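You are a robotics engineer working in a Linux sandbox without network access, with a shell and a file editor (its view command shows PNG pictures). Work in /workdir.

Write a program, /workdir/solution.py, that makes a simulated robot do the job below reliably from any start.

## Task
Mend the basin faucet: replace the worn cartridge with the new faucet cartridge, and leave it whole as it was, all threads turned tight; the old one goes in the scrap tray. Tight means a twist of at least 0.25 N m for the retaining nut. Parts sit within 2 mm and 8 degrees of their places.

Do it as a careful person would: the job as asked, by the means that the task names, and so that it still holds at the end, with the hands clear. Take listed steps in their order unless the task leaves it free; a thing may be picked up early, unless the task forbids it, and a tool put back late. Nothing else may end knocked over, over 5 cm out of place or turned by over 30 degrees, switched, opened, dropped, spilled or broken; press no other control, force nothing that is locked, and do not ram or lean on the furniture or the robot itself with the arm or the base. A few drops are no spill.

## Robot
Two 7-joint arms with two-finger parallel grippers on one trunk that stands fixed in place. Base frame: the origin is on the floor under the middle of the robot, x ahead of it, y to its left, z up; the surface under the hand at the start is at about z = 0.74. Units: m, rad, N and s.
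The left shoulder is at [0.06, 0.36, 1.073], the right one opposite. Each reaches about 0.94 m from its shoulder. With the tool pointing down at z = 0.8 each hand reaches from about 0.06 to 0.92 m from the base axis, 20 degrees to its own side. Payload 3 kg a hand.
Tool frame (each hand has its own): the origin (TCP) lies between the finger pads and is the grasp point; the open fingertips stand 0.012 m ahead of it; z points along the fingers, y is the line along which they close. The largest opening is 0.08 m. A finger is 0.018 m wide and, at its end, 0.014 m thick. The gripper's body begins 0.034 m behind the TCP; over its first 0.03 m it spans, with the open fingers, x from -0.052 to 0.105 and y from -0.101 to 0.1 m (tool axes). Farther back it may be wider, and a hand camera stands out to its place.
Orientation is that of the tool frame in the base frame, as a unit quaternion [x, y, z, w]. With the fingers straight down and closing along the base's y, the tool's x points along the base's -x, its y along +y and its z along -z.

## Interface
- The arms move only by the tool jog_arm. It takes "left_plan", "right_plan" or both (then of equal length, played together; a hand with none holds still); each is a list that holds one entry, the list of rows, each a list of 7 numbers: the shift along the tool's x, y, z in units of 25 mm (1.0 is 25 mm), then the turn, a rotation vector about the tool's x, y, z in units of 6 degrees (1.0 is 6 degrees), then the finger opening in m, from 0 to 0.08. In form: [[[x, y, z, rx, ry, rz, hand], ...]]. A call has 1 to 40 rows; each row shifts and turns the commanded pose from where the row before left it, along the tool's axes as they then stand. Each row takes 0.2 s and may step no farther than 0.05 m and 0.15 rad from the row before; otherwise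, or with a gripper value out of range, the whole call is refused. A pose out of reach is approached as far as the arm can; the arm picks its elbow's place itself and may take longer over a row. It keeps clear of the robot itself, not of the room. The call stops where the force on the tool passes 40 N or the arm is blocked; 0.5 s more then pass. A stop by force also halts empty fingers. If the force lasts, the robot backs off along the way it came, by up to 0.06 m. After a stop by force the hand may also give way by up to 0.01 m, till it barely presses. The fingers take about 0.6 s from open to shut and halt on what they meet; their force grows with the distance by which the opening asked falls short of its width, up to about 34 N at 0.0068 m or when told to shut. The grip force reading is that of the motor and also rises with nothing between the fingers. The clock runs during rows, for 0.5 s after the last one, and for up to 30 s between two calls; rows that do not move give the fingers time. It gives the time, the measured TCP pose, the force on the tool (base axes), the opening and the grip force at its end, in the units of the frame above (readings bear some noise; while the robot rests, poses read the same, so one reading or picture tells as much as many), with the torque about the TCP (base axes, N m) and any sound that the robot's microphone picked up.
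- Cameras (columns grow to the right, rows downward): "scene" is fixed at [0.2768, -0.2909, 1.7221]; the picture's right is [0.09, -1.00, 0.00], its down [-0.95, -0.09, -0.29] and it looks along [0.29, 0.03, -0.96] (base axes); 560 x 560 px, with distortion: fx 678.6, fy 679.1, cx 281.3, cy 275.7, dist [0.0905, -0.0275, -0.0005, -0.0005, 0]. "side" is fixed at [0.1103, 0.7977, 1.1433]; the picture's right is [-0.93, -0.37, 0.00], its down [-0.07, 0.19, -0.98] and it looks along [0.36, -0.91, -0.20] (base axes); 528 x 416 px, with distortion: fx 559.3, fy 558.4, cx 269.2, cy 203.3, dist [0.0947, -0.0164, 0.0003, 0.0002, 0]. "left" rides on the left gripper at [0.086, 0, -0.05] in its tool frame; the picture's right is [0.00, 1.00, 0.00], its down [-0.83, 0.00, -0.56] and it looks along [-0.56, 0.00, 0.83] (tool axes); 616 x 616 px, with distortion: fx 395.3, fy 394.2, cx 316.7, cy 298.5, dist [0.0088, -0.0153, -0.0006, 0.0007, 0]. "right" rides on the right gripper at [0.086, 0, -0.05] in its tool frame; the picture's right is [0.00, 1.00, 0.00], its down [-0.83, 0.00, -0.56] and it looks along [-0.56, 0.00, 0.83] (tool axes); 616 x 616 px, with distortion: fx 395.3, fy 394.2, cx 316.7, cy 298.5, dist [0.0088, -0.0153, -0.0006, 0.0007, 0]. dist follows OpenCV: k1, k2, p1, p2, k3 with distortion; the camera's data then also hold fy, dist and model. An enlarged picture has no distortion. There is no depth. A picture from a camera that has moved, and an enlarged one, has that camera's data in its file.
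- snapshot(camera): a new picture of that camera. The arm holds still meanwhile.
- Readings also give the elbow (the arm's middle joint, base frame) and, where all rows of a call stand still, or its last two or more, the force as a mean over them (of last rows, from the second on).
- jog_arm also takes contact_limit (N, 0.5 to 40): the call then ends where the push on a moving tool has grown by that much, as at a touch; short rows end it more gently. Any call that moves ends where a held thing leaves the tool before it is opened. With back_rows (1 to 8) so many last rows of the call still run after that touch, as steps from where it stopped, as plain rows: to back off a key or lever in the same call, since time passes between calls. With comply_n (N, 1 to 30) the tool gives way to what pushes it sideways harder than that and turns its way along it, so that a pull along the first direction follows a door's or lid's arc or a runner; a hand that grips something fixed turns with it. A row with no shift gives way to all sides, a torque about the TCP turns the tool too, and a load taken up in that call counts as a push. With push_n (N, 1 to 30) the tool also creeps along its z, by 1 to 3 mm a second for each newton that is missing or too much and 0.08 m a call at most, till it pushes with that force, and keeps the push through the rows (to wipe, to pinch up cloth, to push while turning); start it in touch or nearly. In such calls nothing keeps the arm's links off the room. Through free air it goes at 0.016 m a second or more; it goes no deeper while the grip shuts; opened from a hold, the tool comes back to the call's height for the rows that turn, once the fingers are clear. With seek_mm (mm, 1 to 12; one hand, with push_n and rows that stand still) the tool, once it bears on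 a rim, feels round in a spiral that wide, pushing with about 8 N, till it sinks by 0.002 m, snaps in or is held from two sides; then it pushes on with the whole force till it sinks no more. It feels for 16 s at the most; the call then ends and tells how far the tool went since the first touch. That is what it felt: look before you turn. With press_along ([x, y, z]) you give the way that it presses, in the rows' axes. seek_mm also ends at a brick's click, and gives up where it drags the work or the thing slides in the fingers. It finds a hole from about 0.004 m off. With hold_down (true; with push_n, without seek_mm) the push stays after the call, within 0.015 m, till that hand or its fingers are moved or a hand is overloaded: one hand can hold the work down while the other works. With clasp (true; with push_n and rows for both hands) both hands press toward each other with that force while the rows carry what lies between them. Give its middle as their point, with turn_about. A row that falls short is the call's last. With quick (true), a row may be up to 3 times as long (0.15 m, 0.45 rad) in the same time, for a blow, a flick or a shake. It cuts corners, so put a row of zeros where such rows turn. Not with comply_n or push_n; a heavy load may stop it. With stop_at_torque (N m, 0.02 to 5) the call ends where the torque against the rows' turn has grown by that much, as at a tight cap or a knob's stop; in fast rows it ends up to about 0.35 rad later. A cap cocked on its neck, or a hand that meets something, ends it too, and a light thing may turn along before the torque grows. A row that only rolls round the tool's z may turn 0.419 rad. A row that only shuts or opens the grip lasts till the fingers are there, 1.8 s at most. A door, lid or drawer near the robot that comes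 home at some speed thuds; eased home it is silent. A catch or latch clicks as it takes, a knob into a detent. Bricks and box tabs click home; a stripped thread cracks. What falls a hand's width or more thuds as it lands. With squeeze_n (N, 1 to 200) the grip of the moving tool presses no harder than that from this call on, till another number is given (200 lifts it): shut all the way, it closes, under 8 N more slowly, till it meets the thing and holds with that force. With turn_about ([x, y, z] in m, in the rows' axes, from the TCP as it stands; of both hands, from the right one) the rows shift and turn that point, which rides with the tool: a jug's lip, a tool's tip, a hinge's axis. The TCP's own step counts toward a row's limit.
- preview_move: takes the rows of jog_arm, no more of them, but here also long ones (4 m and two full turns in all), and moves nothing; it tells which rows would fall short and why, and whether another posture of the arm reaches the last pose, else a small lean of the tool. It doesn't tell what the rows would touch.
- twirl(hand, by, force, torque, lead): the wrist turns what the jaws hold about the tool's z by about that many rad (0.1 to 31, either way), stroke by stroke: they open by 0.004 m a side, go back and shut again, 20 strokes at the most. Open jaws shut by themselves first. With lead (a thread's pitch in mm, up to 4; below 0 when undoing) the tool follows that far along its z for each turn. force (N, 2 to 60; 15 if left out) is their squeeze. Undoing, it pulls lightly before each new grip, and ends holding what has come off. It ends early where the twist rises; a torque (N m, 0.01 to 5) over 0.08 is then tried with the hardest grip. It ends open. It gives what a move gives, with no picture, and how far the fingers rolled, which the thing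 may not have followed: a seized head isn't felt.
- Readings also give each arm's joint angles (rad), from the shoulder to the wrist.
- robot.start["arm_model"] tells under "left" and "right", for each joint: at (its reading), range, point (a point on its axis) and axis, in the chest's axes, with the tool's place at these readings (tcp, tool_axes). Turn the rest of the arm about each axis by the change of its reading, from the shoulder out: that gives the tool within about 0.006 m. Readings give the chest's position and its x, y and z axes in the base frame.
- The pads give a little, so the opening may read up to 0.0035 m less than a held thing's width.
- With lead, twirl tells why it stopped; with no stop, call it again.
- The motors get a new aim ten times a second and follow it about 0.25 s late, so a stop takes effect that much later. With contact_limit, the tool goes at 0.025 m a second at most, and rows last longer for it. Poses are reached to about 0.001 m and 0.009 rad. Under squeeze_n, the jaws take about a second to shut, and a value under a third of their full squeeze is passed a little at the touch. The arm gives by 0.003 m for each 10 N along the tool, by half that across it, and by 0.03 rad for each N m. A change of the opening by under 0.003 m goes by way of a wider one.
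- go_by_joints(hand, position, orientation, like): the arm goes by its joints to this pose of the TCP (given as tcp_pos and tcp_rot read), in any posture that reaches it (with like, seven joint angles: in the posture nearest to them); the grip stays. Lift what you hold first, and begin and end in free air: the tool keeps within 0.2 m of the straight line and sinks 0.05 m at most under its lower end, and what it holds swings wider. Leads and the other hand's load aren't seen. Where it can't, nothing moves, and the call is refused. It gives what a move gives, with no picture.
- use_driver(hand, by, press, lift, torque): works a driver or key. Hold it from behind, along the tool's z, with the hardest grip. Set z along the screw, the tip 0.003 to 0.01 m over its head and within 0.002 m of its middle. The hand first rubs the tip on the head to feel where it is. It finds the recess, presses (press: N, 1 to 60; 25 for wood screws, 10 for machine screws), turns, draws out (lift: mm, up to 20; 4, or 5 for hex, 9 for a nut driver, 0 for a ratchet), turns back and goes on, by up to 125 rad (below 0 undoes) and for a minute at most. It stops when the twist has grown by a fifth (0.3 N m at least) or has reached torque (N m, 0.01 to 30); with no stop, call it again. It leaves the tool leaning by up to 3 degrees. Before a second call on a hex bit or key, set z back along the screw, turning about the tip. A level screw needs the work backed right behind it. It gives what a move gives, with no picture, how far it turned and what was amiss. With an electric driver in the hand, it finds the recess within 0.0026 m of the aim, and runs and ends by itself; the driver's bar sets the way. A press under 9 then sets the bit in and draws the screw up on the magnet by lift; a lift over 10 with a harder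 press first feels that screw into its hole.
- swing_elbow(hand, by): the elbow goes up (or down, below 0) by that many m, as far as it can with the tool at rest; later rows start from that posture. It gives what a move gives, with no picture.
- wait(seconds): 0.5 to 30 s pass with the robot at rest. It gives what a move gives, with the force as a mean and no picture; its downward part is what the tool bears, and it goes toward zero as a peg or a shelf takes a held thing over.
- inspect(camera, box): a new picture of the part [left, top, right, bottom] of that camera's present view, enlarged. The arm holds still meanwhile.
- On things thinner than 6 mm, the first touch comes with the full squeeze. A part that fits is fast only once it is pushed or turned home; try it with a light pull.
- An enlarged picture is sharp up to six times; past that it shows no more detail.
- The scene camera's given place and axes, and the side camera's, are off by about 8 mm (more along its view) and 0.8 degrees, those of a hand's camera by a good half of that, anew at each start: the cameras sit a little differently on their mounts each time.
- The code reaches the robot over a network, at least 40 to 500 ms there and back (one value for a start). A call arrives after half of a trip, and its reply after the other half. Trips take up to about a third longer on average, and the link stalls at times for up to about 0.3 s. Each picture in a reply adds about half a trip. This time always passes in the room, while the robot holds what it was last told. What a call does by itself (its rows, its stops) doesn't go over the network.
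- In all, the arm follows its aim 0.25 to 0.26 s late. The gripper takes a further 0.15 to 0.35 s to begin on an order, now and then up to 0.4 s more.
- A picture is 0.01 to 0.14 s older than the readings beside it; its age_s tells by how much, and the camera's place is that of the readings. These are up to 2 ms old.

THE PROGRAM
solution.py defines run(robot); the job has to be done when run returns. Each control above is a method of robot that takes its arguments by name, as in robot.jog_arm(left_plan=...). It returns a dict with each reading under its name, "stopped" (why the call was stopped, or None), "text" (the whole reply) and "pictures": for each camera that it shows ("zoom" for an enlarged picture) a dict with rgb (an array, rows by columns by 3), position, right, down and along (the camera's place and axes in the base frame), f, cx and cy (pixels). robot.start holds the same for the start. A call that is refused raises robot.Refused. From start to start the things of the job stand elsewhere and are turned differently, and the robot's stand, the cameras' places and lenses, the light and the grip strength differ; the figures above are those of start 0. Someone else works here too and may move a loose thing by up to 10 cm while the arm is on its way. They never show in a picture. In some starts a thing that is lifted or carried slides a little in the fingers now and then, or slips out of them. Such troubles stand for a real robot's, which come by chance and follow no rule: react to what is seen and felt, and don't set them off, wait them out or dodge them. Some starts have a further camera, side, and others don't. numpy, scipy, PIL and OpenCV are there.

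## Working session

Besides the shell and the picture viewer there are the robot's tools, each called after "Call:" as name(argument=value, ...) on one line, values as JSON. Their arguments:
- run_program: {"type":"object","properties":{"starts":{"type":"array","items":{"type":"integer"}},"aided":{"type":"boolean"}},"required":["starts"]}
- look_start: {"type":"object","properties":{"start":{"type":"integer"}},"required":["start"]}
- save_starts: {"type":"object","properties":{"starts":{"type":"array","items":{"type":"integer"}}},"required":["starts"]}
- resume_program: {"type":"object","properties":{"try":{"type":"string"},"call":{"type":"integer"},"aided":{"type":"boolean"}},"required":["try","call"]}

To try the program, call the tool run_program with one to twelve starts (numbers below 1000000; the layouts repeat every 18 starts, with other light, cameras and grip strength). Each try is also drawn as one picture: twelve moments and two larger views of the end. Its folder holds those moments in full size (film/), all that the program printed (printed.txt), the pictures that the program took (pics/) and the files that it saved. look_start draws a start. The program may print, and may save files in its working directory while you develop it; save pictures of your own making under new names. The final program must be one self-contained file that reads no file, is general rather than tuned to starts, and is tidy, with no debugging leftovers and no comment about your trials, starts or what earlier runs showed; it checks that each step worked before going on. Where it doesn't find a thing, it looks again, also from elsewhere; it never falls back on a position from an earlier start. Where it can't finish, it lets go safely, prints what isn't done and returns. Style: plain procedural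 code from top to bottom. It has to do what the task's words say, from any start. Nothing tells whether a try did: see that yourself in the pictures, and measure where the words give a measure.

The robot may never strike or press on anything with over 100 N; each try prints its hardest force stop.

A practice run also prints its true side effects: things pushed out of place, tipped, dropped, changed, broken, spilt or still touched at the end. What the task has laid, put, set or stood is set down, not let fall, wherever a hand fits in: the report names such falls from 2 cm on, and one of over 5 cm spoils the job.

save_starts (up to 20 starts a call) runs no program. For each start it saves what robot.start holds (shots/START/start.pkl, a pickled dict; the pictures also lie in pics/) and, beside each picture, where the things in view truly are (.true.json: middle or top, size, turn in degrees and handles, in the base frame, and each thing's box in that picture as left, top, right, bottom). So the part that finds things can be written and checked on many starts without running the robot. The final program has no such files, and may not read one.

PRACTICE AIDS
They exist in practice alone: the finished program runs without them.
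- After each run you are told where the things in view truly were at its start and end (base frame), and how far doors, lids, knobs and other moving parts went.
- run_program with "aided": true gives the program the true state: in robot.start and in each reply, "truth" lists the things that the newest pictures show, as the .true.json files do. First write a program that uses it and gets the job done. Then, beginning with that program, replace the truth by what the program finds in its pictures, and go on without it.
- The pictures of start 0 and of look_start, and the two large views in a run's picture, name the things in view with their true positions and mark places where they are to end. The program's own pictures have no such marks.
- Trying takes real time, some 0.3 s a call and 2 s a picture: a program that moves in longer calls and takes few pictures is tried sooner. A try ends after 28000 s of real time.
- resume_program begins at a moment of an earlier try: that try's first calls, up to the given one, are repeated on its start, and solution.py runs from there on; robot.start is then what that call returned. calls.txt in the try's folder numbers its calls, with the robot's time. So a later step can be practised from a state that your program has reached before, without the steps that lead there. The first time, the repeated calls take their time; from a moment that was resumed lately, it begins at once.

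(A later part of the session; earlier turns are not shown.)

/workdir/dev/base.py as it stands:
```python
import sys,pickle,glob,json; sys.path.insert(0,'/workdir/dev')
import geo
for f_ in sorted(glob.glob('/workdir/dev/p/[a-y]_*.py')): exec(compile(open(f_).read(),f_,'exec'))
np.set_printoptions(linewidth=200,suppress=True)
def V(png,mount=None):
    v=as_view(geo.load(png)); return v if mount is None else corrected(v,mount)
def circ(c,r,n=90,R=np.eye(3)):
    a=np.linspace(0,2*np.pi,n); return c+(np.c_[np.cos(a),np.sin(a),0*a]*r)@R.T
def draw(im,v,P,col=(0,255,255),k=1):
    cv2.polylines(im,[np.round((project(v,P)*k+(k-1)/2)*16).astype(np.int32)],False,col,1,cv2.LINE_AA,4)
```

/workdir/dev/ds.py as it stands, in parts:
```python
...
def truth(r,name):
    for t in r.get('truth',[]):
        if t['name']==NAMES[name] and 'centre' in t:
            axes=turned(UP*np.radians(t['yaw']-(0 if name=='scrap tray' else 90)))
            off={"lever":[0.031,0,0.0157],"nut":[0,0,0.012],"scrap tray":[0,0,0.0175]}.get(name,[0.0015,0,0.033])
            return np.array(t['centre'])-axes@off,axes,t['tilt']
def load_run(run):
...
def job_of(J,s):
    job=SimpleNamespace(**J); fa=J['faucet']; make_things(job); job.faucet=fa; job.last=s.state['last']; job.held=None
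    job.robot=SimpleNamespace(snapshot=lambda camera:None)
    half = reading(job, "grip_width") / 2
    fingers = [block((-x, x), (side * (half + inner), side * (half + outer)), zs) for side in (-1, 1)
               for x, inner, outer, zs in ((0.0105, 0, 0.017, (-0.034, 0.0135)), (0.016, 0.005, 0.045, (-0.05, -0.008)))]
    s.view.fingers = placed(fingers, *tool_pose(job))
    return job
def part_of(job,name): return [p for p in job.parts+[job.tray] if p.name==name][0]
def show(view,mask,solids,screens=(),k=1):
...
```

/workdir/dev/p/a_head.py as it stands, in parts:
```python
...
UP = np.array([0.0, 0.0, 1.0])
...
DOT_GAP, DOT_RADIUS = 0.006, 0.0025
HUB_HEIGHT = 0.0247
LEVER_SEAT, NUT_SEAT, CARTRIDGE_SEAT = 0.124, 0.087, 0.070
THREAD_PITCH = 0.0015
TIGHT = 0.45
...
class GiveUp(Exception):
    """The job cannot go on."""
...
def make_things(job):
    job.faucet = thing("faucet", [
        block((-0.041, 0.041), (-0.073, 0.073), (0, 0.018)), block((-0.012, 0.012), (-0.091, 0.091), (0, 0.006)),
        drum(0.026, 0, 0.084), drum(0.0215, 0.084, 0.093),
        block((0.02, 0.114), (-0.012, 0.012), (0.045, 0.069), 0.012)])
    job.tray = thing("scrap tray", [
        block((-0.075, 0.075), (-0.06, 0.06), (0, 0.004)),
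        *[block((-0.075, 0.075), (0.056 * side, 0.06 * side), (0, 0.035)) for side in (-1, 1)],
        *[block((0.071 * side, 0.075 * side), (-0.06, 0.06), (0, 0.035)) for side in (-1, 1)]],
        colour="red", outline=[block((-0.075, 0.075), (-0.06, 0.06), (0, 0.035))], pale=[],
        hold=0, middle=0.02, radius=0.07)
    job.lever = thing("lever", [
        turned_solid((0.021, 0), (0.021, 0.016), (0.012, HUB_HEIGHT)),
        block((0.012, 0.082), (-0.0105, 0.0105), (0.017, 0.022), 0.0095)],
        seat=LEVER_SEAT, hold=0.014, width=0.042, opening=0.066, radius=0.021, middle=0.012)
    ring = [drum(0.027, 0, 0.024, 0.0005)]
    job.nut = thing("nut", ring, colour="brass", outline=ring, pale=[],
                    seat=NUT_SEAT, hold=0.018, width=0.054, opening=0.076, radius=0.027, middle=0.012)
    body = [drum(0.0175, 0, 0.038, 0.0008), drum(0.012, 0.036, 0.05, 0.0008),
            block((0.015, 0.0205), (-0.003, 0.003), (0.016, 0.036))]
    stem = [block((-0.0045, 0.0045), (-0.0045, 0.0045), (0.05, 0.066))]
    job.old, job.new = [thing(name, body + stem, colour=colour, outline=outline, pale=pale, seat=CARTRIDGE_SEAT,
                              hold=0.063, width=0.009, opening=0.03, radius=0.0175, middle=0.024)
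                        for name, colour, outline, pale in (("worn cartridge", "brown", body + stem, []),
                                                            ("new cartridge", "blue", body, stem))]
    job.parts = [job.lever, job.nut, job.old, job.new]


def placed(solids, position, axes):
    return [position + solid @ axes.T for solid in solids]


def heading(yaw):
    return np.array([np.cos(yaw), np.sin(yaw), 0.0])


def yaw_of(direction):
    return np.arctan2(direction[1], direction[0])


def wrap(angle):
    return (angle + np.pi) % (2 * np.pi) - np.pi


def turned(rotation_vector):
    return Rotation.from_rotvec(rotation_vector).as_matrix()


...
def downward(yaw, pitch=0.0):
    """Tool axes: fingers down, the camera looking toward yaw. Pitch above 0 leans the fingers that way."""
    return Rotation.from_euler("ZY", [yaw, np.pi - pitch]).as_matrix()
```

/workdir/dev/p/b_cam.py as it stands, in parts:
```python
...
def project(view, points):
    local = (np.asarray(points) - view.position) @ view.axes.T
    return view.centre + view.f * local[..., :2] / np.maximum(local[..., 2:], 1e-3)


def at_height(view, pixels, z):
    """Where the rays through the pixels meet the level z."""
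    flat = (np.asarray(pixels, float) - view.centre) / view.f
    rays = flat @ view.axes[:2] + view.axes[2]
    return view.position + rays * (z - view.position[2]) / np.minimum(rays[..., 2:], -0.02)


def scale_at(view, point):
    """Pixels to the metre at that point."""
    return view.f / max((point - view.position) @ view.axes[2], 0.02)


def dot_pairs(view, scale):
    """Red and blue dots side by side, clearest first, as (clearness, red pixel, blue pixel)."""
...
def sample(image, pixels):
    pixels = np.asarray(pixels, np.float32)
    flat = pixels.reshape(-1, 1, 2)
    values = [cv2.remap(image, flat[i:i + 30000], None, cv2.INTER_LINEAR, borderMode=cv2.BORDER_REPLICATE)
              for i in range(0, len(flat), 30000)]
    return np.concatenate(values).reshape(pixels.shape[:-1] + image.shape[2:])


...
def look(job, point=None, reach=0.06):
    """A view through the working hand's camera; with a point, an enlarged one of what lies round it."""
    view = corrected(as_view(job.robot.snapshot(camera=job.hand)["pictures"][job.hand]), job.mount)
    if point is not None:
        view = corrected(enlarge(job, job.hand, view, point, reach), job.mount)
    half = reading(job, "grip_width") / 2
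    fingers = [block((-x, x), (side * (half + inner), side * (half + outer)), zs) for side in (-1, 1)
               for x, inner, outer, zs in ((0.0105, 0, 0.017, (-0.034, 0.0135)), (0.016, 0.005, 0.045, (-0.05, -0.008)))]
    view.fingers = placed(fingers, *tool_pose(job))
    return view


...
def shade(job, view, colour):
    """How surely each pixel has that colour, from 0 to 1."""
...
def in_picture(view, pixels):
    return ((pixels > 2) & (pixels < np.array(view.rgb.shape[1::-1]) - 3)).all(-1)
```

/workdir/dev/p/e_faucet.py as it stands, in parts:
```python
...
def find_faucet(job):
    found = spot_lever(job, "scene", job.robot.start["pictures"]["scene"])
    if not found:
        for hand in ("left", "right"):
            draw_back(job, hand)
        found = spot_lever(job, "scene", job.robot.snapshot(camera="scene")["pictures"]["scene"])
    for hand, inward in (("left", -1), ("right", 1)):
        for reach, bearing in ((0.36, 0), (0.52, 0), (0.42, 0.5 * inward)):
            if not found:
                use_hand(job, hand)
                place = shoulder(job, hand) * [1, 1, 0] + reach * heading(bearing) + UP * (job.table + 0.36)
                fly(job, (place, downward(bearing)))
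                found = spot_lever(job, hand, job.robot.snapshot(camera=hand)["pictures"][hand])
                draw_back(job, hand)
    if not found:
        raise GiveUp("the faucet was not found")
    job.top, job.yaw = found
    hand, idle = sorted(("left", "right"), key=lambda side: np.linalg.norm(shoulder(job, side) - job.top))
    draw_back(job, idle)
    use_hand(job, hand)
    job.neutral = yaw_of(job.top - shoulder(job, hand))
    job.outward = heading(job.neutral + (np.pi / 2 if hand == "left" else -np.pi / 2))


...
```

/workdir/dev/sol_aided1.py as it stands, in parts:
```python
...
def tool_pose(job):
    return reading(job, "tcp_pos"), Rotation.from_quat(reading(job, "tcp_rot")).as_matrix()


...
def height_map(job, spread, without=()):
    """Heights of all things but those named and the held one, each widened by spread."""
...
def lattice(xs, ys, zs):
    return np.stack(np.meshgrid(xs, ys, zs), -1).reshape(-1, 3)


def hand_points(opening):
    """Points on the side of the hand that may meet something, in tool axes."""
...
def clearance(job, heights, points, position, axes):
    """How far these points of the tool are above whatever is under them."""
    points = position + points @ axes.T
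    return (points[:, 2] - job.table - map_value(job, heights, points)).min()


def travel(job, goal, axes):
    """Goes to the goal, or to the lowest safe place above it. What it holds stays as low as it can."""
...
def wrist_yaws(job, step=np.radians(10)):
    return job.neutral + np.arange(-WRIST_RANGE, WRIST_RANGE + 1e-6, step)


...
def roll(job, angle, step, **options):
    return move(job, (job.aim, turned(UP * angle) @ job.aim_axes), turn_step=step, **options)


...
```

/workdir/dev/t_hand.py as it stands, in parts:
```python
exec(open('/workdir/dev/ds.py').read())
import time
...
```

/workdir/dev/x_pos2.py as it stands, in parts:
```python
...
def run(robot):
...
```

View /tmp/m.png

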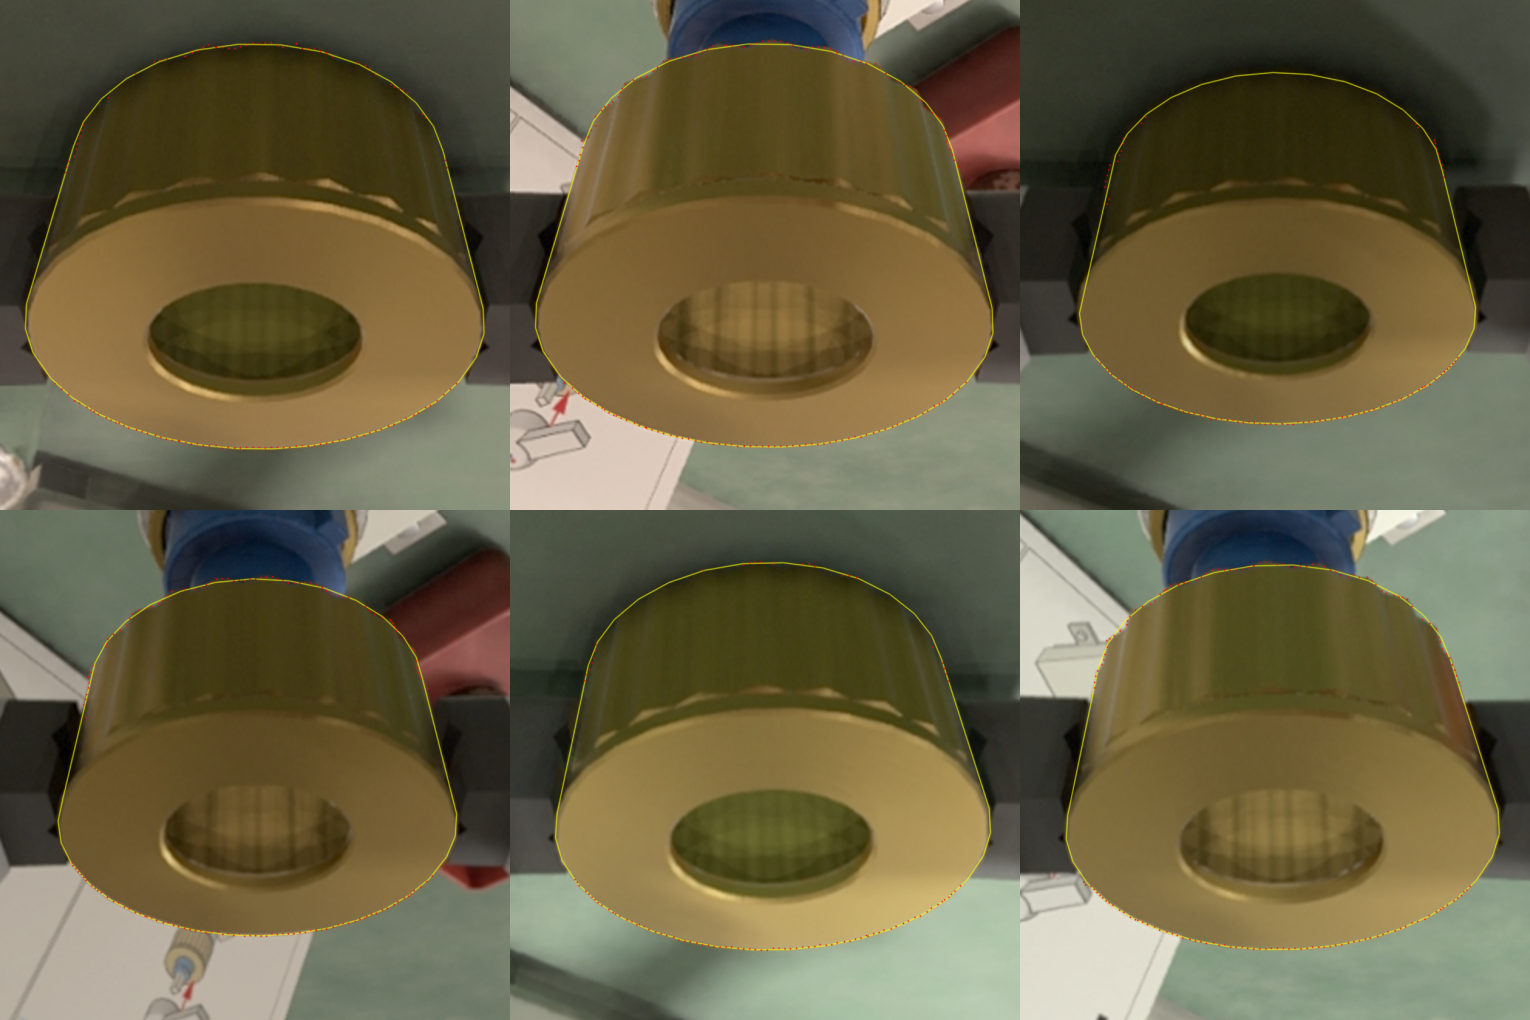

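```bash
cd /workdir; cat > dev/p/f_find.py <<'E'


# ---------------------------------------------------------------- fitting a shape to a picture

def depth_inside(view, solids, pixels):
    """By how many pixels each pixel lies inside the outline of the solids."""
    depth = np.full(len(pixels), -1e4)
    for solid in solids:
        corners = project(view, solid)
        corners = corners[cv2.convexHull(np.float32(corners), returnPoints=False)[:, 0]]
        normals = (np.roll(corners, -1, axis=0) - corners)[:, ::-1] * [-1, 1]
        normals /= np.linalg.norm(normals, axis=1, keepdims=True) + 1e-9
        depth = np.maximum(depth, (pixels @ normals.T - (corners * normals).sum(1)).min(1))
    return depth


def outline_depth(view, item, pose, pixels):
    return np.minimum(depth_inside(view, placed(item.coloured, *pose), pixels),
                      -depth_inside(view, placed(item.pale, *pose), pixels))


def pixels_round(view, item, pose, margin, stride):
    corners = project(view, np.vstack(placed(item.solids, *pose)))
    low, high = np.clip([corners.min(0) - margin, corners.max(0) + margin], -300, 900)
    return lattice(np.arange(low[0], high[0] + 1, stride), np.arange(low[1], high[1] + 1, stride), [0])[:, :2]


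def visible(view, pixels):
    return in_picture(view, pixels) & (depth_inside(view, view.screens, pixels) < -2)


def edge_points(view, image, item, pose, reach):
    """The sharpest edges of the image within reach of the thing's outline. A mask counts where it falls outward."""
    stride = max(1.0, item.radius * scale_at(view, pose[0]) / 30)
    pixels = pixels_round(view, item, pose, stride, stride)
    depth = outline_depth(view, item, pose, pixels)
    pixels, depth = pixels[np.abs(depth) < stride / 2], depth[np.abs(depth) < stride / 2]
    if len(pixels) == 0:
        return pixels
    inward = np.stack([outline_depth(view, item, pose, pixels + nudge) - depth for nudge in 0.1 * np.eye(2)], 1) / 0.1
    steps = np.linspace(-1, 1, 49) * max(reach * scale_at(view, pose[0]), 2.5)
    lines = pixels[:, None] + (steps - depth[:, None])[..., None] * inward[:, None]
    values = sample(image, lines)
    rise = values[:, 6:] - values[:, :-6]
    rise = np.linalg.norm(rise, axis=2) if image.ndim == 3 else cv2.blur(rise, (5, 1))
    best = rise.argmax(1)
    points = lines[np.arange(len(lines)), best + 3]
    sharp = rise.max(1) > 0.2 * np.percentile(rise.max(1), 80)
    return points[(best > 0) & (best < rise.shape[1] - 1) & sharp & visible(view, points)]


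def fit_pose(view, mask, item, pose, frame, doubt, reach):
    """Moves the pose till the thing's outline lies on the edges of the mask, then on those of the picture.
    Doubt tells how far it may be off along and about the frame's axes."""
    doubt = np.array(doubt, float)
    pivot = pose[0] + pose[1][:, 2] * item.hold

    def moved(x):
        change = doubt.copy()
        change[doubt > 0] *= x
        turn = turned(frame @ change[3:])
        return pivot + frame @ change[:3] + turn @ (pose[0] - pivot), turn @ pose[1]

    def misfit(x, points, allowance):
        errors = outline_depth(view, item, moved(x), points) / scale_at(view, pivot) / allowance
        return np.r_[errors / (1 + errors ** 2) ** 0.25 * allowance / 0.0002 * np.sqrt(30 / len(points)), x]

    x = np.zeros((doubt > 0).sum())
    picture = cv2.GaussianBlur(np.float32(view.rgb), (0, 0), 0.7)
    for image, span in ((mask, reach), (mask, reach / 2), (mask, 0.003), (picture, 0.001), (picture, 0.0007)):
        points = edge_points(view, image, item, moved(x), span)
        if len(points) > 20:
            x = least_squares(misfit, x, args=(points, span / 4), method="lm", max_nfev=60, xtol=1e-3, ftol=1e-3).x
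    return moved(x)


def agreement(view, mask, item, pose, fineness=20):
    """How well the thing in this pose explains the mask, from 0 to 1. It is low too if little of it is in sight."""
    scale = scale_at(view, pose[0])
    pixels = pixels_round(view, item, pose, 0.008 * scale, max(1, item.radius * scale / fineness))
    depth, shown = outline_depth(view, item, pose, pixels), visible(view, pixels)
    inside, seen = (depth > 0) & shown, (sample(mask, pixels) > 0.5) & shown & (depth > -0.008 * scale)
    return (inside & seen).sum() / max((inside | seen).sum(), 0.4 * (depth > 0).sum(), 1)


def best_pose(view, mask, item, poses, fineness=20):
    return max(poses, key=lambda pose: agreement(view, mask, item, pose, fineness))


# ---------------------------------------------------------------- finding things

def screened(job, view, item):
    """The view, knowing what else may hide a thing on the table."""
    solids = [solid for other in (job.faucet, job.tray, *job.parts) if other is not item and other.position is not None
              for solid in placed(other.solids, *(held_pose(job) if other is job.held else (other.position, other.axes)))]
    result = SimpleNamespace(**vars(view))
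    result.screens = view.screens + [solid for solid in solids if solid[:, 2].max() > job.table + 0.033]
    return result


def held_pose(job):
    position, axes = tool_pose(job)
    return position + axes @ job.in_hand[0], axes @ job.in_hand[1]


def in_tray(job, point):
    return job.tray.position is not None and \
        (np.abs((point - job.tray.position) @ job.tray.axes)[:2] < [0.068, 0.053]).all()


def resting_poses(job, item, centre, lying, yaws):
    """The thing standing or lying with its middle over that point, turned to each yaw."""
    on_plate = (np.abs((centre - job.faucet.position) @ job.faucet.axes)[:2] < PLATE[:2]).all()
    level = job.table + (0 if item is job.tray else PLATE[2] if on_plate else TRAY_FLOOR * in_tray(job, centre))
    centre = np.r_[centre[:2], level + (item.radius if lying else item.middle)]
    all_axes = [turned(UP * yaw) @ turned([0, np.pi / 2 * lying, 0]) for yaw in yaws]
    return [(centre - item.middle * axes[:, 2], axes) for axes in all_axes]


def middle_of(item, pose=None):
    position, axes = pose or (item.position, item.axes)
    return position + item.middle * axes[:, 2]


def spot(job, item, view):
    """Notes where the view shows the thing on the table; tells whether it does."""
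    if item is job.lever:
        return spot_dots(job, view)
    view, mask = screened(job, view, item), shade(job, view, item.colour)
    blobs = cv2.morphologyEx(np.uint8(mask > 0.5), cv2.MORPH_OPEN, np.ones((3, 3)))
    _, _, stats, middles = cv2.connectedComponentsWithStats(blobs)
    best = LIKENESS, None
    for area, pixel in zip(stats[1:, cv2.CC_STAT_AREA], middles[1:]):
        centre = at_height(view, pixel, job.table + item.middle)
        offset = (centre - job.faucet.position) @ job.faucet.axes
        if not 0.25 < area / np.pi / (item.radius * scale_at(view, centre)) ** 2 < 4 \
                or offset[0] < -0.1 or np.linalg.norm(offset) > 0.45:
            continue
        for lying in ((False,) if item is job.tray else (False, True)):
            guess = centre
            for count, fineness, reach in ((12, 12, 0.6 * item.radius), (36, 40, 0.25 * item.radius)):
                poses = resting_poses(job, item, guess, lying, np.arange(count) * 2 * np.pi / count)
                pose = fit_pose(view, mask, item, best_pose(view, mask, item, poses, fineness), np.eye(3),
                                [0.03, 0.03, 0, 0, 0, 0.3], reach)
                guess = middle_of(item, pose)
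            score = agreement(view, mask, item, pose) - 0.05 * lying
            if score > best[0] and stands_free(job, view, item, pose):
                best = score, pose
    if best[1]:
        item.position, item.axes = best[1]
    return bool(best[1])


def stands_free(job, view, item, pose):
    """Whether the table or the tray shows round the thing, as it does not round a printed picture."""
    scale = scale_at(view, pose[0])
    pixels = pixels_round(view, item, pose, 0.025 * scale, 4)
    depth = depth_inside(view, placed(item.solids, *pose), pixels) / scale
    pixels = pixels[(depth < -0.003) & (depth > -0.025) & visible(view, pixels)]
    ground = np.maximum(shade(job, view, "table"), shade(job, view, "red"))
    return len(pixels) > 0 and sample(ground, pixels).mean() > 0.15


def dots_at(view, level, near, within):
    """The lever's pose, if its dots show at that level near that point; and how wide apart they seem, as a share."""
    for _, red, blue in dot_pairs(view, scale_at(view, np.r_[near[:2], level])):
        red, blue = at_height(view, [red, blue], level)
        size = np.linalg.norm(red - blue) / DOT_GAP
        if abs(size - 1) < 0.2 and np.linalg.norm(((red + blue) / 2 - near)[:2]) < within:
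            return (red + blue) / 2 - HUB_HEIGHT * UP, turned(UP * (yaw_of(red - blue) + np.pi / 2))
    return None


def spot_dots(job, view):
    level = job.table + HUB_HEIGHT
    pose = dots_at(view, level, at_height(view, view.centre, level), 0.3)
    if pose is None or (pose[0] - job.faucet.position) @ job.faucet.axes[:, 0] < -0.07:
        return False
    job.lever.position, job.lever.axes = resting_poses(job, job.lever, pose[0], False, [0])[0][0], pose[1]
    return True


def overlook(job, point, height):
    """Brings the camera straight over the point."""
    heights, points = height_map(job, 0.012), hand_points(0.08)
    now = yaw_of(-job.aim_axes[:, 0])
    options = []
    for yaw in wrist_yaws(job, np.radians(20)):
        axes = downward(yaw, -0.35)
        position = np.r_[point[:2], job.table + height] - axes @ CAMERA_PLACE
        cost = 0.01 * abs(wrap(yaw - now)) + 0.015 * (yaw - job.neutral) ** 2
        options.append((cost - min(clearance(job, heights, points, position, axes), 0.06), position, axes))
    job.opening = 0.08
    travel(job, *min(options, key=lambda option: option[0])[1:])


def find(job, item):
    """Looks for a thing on the table, first where it was and then from other places, and measures it from above."""
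    front = job.faucet.position - 0.12 * heading(job.yaw)
    points = [front + offset for offset in (0, -0.2 * job.outward, 0.1 * job.outward,
                                            0.13 * heading(job.yaw) - 0.2 * job.outward, 0.15 * heading(job.yaw))]
    if item.position is not None:
        points.insert(0, middle_of(item))
    for index, point in enumerate(points):
        overlook(job, point, 0.33 if index else 0.26)
        for _ in range(3):
            if not spot(job, item, look(job)):
                break
            if np.linalg.norm((middle_of(item) - point)[:2]) < 0.012:
                if spot(job, item, look(job, middle_of(item), 2.5 * item.radius)):
                    return
                break
            point = middle_of(item)
            overlook(job, point, 0.26)
    raise GiveUp("the " + item.name + " was not found")


def check_place(job, part, frame=np.eye(3)):
    """Measures a part again from near by, at the height where it stands; tells whether it is still there."""
    if part is job.lever:
        top = part.position + HUB_HEIGHT * UP
        pose = dots_at(look(job, top, 0.025), top[2], top, 0.008)
    else:
        view = look(job)
        mask = shade(job, view, part.colour)
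        view = view if on_axis(job, part) else screened(job, view, part)
        pose = fit_pose(view, mask, part, (part.position, part.axes), np.eye(3), [0.005, 0.005, 0, 0, 0, 0], 0.005)
        pose = pose if agreement(view, mask, part, pose) > LIKENESS else None
    if pose:
        part.position, part.axes = pose
    return bool(pose)


def on_axis(job, part):
    return np.linalg.norm((part.position - job.faucet.position)[:2]) < 0.012 and part.position[2] > job.table + 0.05


def find_on_faucet(job, part):
    """Looks whether the part is on the faucet, and notes how it sits; gives its height above its seat, or None."""
    job.opening = 0.08
    lowest = job.faucet.position + UP * part.seat
    travel(job, lowest + UP * (part.hold + 0.06), downward(job.yaw))
    view = look(job, lowest + UP * part.middle, 0.055)
    poses = [(lowest + UP * rise, job.faucet.axes) for rise in np.arange(0, 0.031, 0.003)]
    if part is job.lever:
        pose = dots_at(view, job.top[2], job.top, 0.02)
        if pose is None:
            return None
        along = (pose[0] - view.position) * [1, 1, 0]
        rise = (pose[0] - lowest) @ along / (along @ along) * (view.position[2] - job.top[2])
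        pose = lowest + UP * rise, pose[1]
    else:
        mask = shade(job, view, part.colour)
        pose = fit_pose(view, mask, part, best_pose(view, mask, part, poses), np.eye(3),
                        [0.0005, 0.0005, 0.01, 0.02, 0.02, 0], 0.004)
        if agreement(view, mask, part, pose) < LIKENESS:
            return None
    part.position, part.axes = pose
    return pose[0][2] - lowest[2]


def measure_held(job):
    """Measures how the part sits in the fingers now. Tells whether that is well enough known to fit it."""
    part, (position, axes), expected = job.held, tool_pose(job), held_pose(job)
    if part is job.lever:
        top = expected[0] + HUB_HEIGHT * expected[1][:, 2]
        return dots_at(look(job, top, 0.025), top[2], top, 0.0004) is not None
    view = look(job)
    mask = shade(job, view, part.colour)
    poses = [(expected[0] - UP * slide, expected[1]) for slide in np.arange(-0.012, 0.016, 0.002)]
    pose = fit_pose(view, mask, part, best_pose(view, mask, part, poses), axes, [0.0005, 0.001, 0.01, 0, 0.02, 0], 0.004)
    job.in_hand = axes.T @ (pose[0] - position) * [1, 0, 1], axes.T @ pose[1]
    return agreement(view, mask, part, pose) > 0.8 and job.in_hand[0][2] - part.hold < 0.008
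E
python3 - <<'E'
s=open('/workdir/dev/p/a_head.py').read()
s=s.replace("outline=[block","coloured=[block").replace("outline=ring","coloured=ring").replace("colour=colour, outline=outline,","colour=colour, coloured=coloured,").replace("for name, colour, outline, pale","for name, colour, coloured, pale")
s=s.replace("THREAD_PITCH =","PLATE, TRAY_FLOOR = (0.041, 0.073, 0.018), 0.004\nCAMERA_PLACE = np.array([0.086, 0.0, -0.05])\nLIKENESS = 0.6\nTHREAD_PITCH =")
open('/workdir/dev/p/a_head.py','w').write(s)
s=open('/workdir/dev/p/b_cam.py').read()
s=s.replace("view.fingers =","view.screens =");open('/workdir/dev/p/b_cam.py','w').write(s)
s=open('/workdir/dev/ds.py').read()
s=s.replace("s.view.fingers =","s.view.screens =").replace("    return job\n","    for it in job.parts+[job.tray]: it.position,it.axes=s.state['things'][it.name]\n    job.held=part_of(job,s.state['held']) if s.state['held'] else None; job.in_hand=s.state['in_hand']\n    return job\n");open('/workdir/dev/ds.py','w').write(s)
E
cat > dev/t_spot.py <<'E'
exec(open('/workdir/dev/ds.py').read())
import time
from multiprocessing import Pool
def one(run):
    S,J=load_run(run); out=[]
    for s in S:
        if s.cam!=J['hand'] or s.i<19: continue
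        for name in sys.argv[1:]:
            job=job_of(J,s); it=part_of(job,name); t=truth(s.reply,name)
            if job.held is it or (job.held and name!='scrap tray') or (job.held and job.held is not job.old): continue
            t0=time.time(); ok=spot(job,it,s.view)
            there=t is not None and t[0][2]<0.76 and in_picture(s.view,project(s.view,t[0]+UP*it.middle))
            if ok and t is not None:
                per=180 if it is job.tray else 360
                out.append('%s %d %s cam z%.2f err %s yaw %.1f up %.0f %.1fs'%(run[5:],s.i,name,s.view.position[2]-.74,((it.position-t[0])*1000).round(1),(np.degrees(yaw_of(it.axes[:,0])-yaw_of(t[1][:,0]))+per/2)%per-per/2,it.axes[2,2],time.time()-t0))
            elif ok or there: out.append('%s %d %s %s %s'%(run[5:],s.i,name,'FALSE' if ok else 'MISSED',it.position.round(3) if ok else project(s.view,t[0]).round()))
    return out
with Pool(8) as p:
    for o in p.map(one,sorted(glob.glob('runs/013_*')+glob.glob('runs/017_*'))): print('\n'.join(o))
E
nproc; export OMP_NUM_THREADS=1 OPENBLAS_NUM_THREADS=1; time python3 dev/t_spot.py "scrap tray" > /tmp/tray.txt; wc -l /tmp/tray.txt; cat > /tmp/f.py <<'E'
import sys,re,numpy as np
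E=[]
for l in open(sys.argv[1]):
    m=re.search(r'err \[(.*)\] yaw (\S+) up (\S+)',l)
    if m:
        e=np.array(m[1].split(),float); y=float(m[2]); 
        if np.linalg.norm(e)>float(sys.argv[2]) or abs(y)>float(sys.argv[3]): print(l.strip())
        else: E.append([*e,y])
    elif l.strip(): print(l.strip())
print(len(E),np.mean(E,0).round(2),np.std(E,0).round(2))
E
python3 /tmp/f.py /tmp/tray.txt 5 3
```

```text
2
144 /tmp/tray.txt
013_start2 116 scrap tray cam z0.18 err [ 25.7 -23.2   0.6] yaw 80.2 up 1 9.3s
013_start6 115 scrap tray cam z0.19 err [34.4 53.7  0.4] yaw -64.1 up 1 8.7s
017_start0 21 scrap tray cam z0.33 err [4.5 7.4 0.5] yaw 0.3 up 1 11.0s
017_start0 115 scrap tray MISSED [551. 559.]
017_start0 154 scrap tray cam z0.21 err [-11.   -2.2   0.5] yaw 45.7 up 1 13.9s
017_start10 118 scrap tray cam z0.21 err [-17.   14.7   0.4] yaw 0.2 up 1 8.9s
017_start10 159 scrap tray cam z0.20 err [-25.6   6.6   0.4] yaw -90.0 up 1 9.5s
017_start11 97 scrap tray cam z0.18 err [  1.7 -32.4   0.5] yaw 5.1 up 1 6.9s
017_start11 113 scrap tray cam z0.22 err [20.2  7.   0.5] yaw -21.4 up 1 9.1s
017_start11 116 scrap tray MISSED [461. 580.]
017_start11 171 scrap tray cam z0.28 err [-5.5  1.5  0.5] yaw 0.8 up 1 12.8s
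017_start12 21 scrap tray cam z0.33 err [-1.8 12.6  0.3] yaw 3.3 up 1 10.7s
017_start12 161 scrap tray MISSED [573. 389.]
017_start13 98 scrap tray cam z0.17 err [29.8  8.7  0.5] yaw 12.4 up 1 8.5s
017_start4 90 scrap tray cam z0.15 err [5.1 1.  0.4] yaw 0.4 up 1 7.9s
017_start4 91 scrap tray cam z0.15 err [5.1 1.  0.4] yaw 0.4 up 1 7.3s
017_start4 115 scrap tray MISSED [496. 525.]
017_start5 92 scrap tray cam z0.22 err [21.8 -2.4  0.4] yaw -89.8 up 1 7.6s
017_start8 85 scrap tray cam z0.21 err [5.  1.3 0.2] yaw -0.0 up 1 8.3s
017_start9 92 scrap tray cam z0.15 err [5.2 0.5 0.5] yaw 1.0 up 1 7.9s
124 [ 1.43  0.33  0.44 -0.02] [1.82 1.21 0.12 0.5 ]
real	3m36.913s
user	6m48.065s
sys	0m9.326s
```

```bash
cd /workdir; python3 - <<'E'
s=open('dev/p/f_find.py').read()
s=s.replace('''    return in_picture(view, pixels) & (depth_inside(view, view.screens, pixels) < -2)
''','''    columns, rows = np.clip(pixels, 0, np.array(view.hidden.shape[::-1]) - 1).astype(int).T
    return in_picture(view, pixels) & (view.hidden[rows, columns] == 0)
''')
s=s.replace("result.screens = view.screens + [solid for solid in solids if solid[:, 2].max() > job.table + 0.033]",
 "result.hidden = view.hidden | shadow(view, [solid for solid in solids if solid[:, 2].max() > job.table + 0.033])")
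open('dev/p/f_find.py','w').write(s)
s=open('dev/p/b_cam.py').read()
s=s.replace("view.screens = placed(fingers, *tool_pose(job))\n    return view\n",'''view.hidden = shadow(view, placed(fingers, *tool_pose(job)))
    return view


def shadow(view, solids):
    """The pixels that the solids cover."""
    mask = np.zeros(view.rgb.shape[:2], np.uint8)
    for solid in solids:
        cv2.fillConvexPoly(mask, cv2.convexHull(np.int32(np.clip(project(view, solid), -20000, 20000))), 1)
    return cv2.dilate(mask, np.ones((5, 5)))
''')
open('dev/p/b_cam.py','w').write(s)
s=open('dev/ds.py').read()
s=s.replace("s.view.screens = placed(fingers, *tool_pose(job))","s.view.hidden = shadow(s.view,placed(fingers, *tool_pose(job)))");open('dev/ds.py','w').write(s)
E
cat > /tmp/p.py <<'E'
exec(open('/workdir/dev/ds.py').read())
import cProfile,pstats
S,J=load_run('runs/017_start0'); s=[s for s in S if s.i==23][0]
for n in ('scrap tray','new cartridge'):
    job=job_of(J,s); cProfile.run('print(spot(job,part_of(job,n),s.view))','/tmp/pr'); pstats.Stats('/tmp/pr').sort_stats('cumtime').print_stats(9)
E
OMP_NUM_THREADS=1 python3 /tmp/p.py | grep -v '^$' | cut -c1-130
```

```text
True
Mon Dec 21 18:22:26 2026    /tmp/pr
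         45549 function calls (45301 primitive calls) in 0.435 seconds
   Ordered by: cumulative time
   List reduced from 253 to 9 due to restriction <9>
   ncalls  tottime  percall  cumtime  percall filename:lineno(function)
        1    0.000    0.000    0.435    0.435 {built-in method builtins.exec}
        1    0.001    0.001    0.435    0.435 <string>:1(<module>)
        1    0.001    0.001    0.435    0.435 /workdir/dev/p/f_find.py:126(spot)
        2    0.002    0.001    0.170    0.085 /workdir/dev/p/f_find.py:53(fit_pose)
       49    0.004    0.000    0.167    0.003 /workdir/dev/p/f_find.py:78(agreement)
  418/274    0.001    0.000    0.166    0.001 {built-in method builtins.max}
        2    0.000    0.000    0.165    0.083 /workdir/dev/p/f_find.py:87(best_pose)
       48    0.000    0.000    0.165    0.003 /workdir/dev/p/f_find.py:88(<lambda>)
      303    0.004    0.000    0.138    0.000 /workdir/dev/p/f_find.py:17(outline_depth)
True
Mon Dec 21 18:22:30 2026    /tmp/pr
         282683 function calls (281888 primitive calls) in 4.528 seconds
   Ordered by: cumulative time
   List reduced from 246 to 9 due to restriction <9>
   ncalls  tottime  percall  cumtime  percall filename:lineno(function)
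        1    0.000    0.000    4.528    4.528 {built-in method builtins.exec}
        1    0.001    0.001    4.528    4.528 <string>:1(<module>)
        1    0.003    0.003    4.527    4.527 /workdir/dev/p/f_find.py:126(spot)
     1202    0.033    0.000    3.313    0.003 /workdir/dev/p/f_find.py:17(outline_depth)
     2405    1.486    0.001    3.214    0.001 /workdir/dev/p/f_find.py:5(depth_inside)
      196    0.020    0.000    2.313    0.012 /workdir/dev/p/f_find.py:78(agreement)
1655/1079    0.004    0.000    2.273    0.002 {built-in method builtins.max}
        8    0.000    0.000    2.271    0.284 /workdir/dev/p/f_find.py:87(best_pose)
      192    0.001    0.000    2.270    0.012 /workdir/dev/p/f_find.py:88(<lambda>)
```

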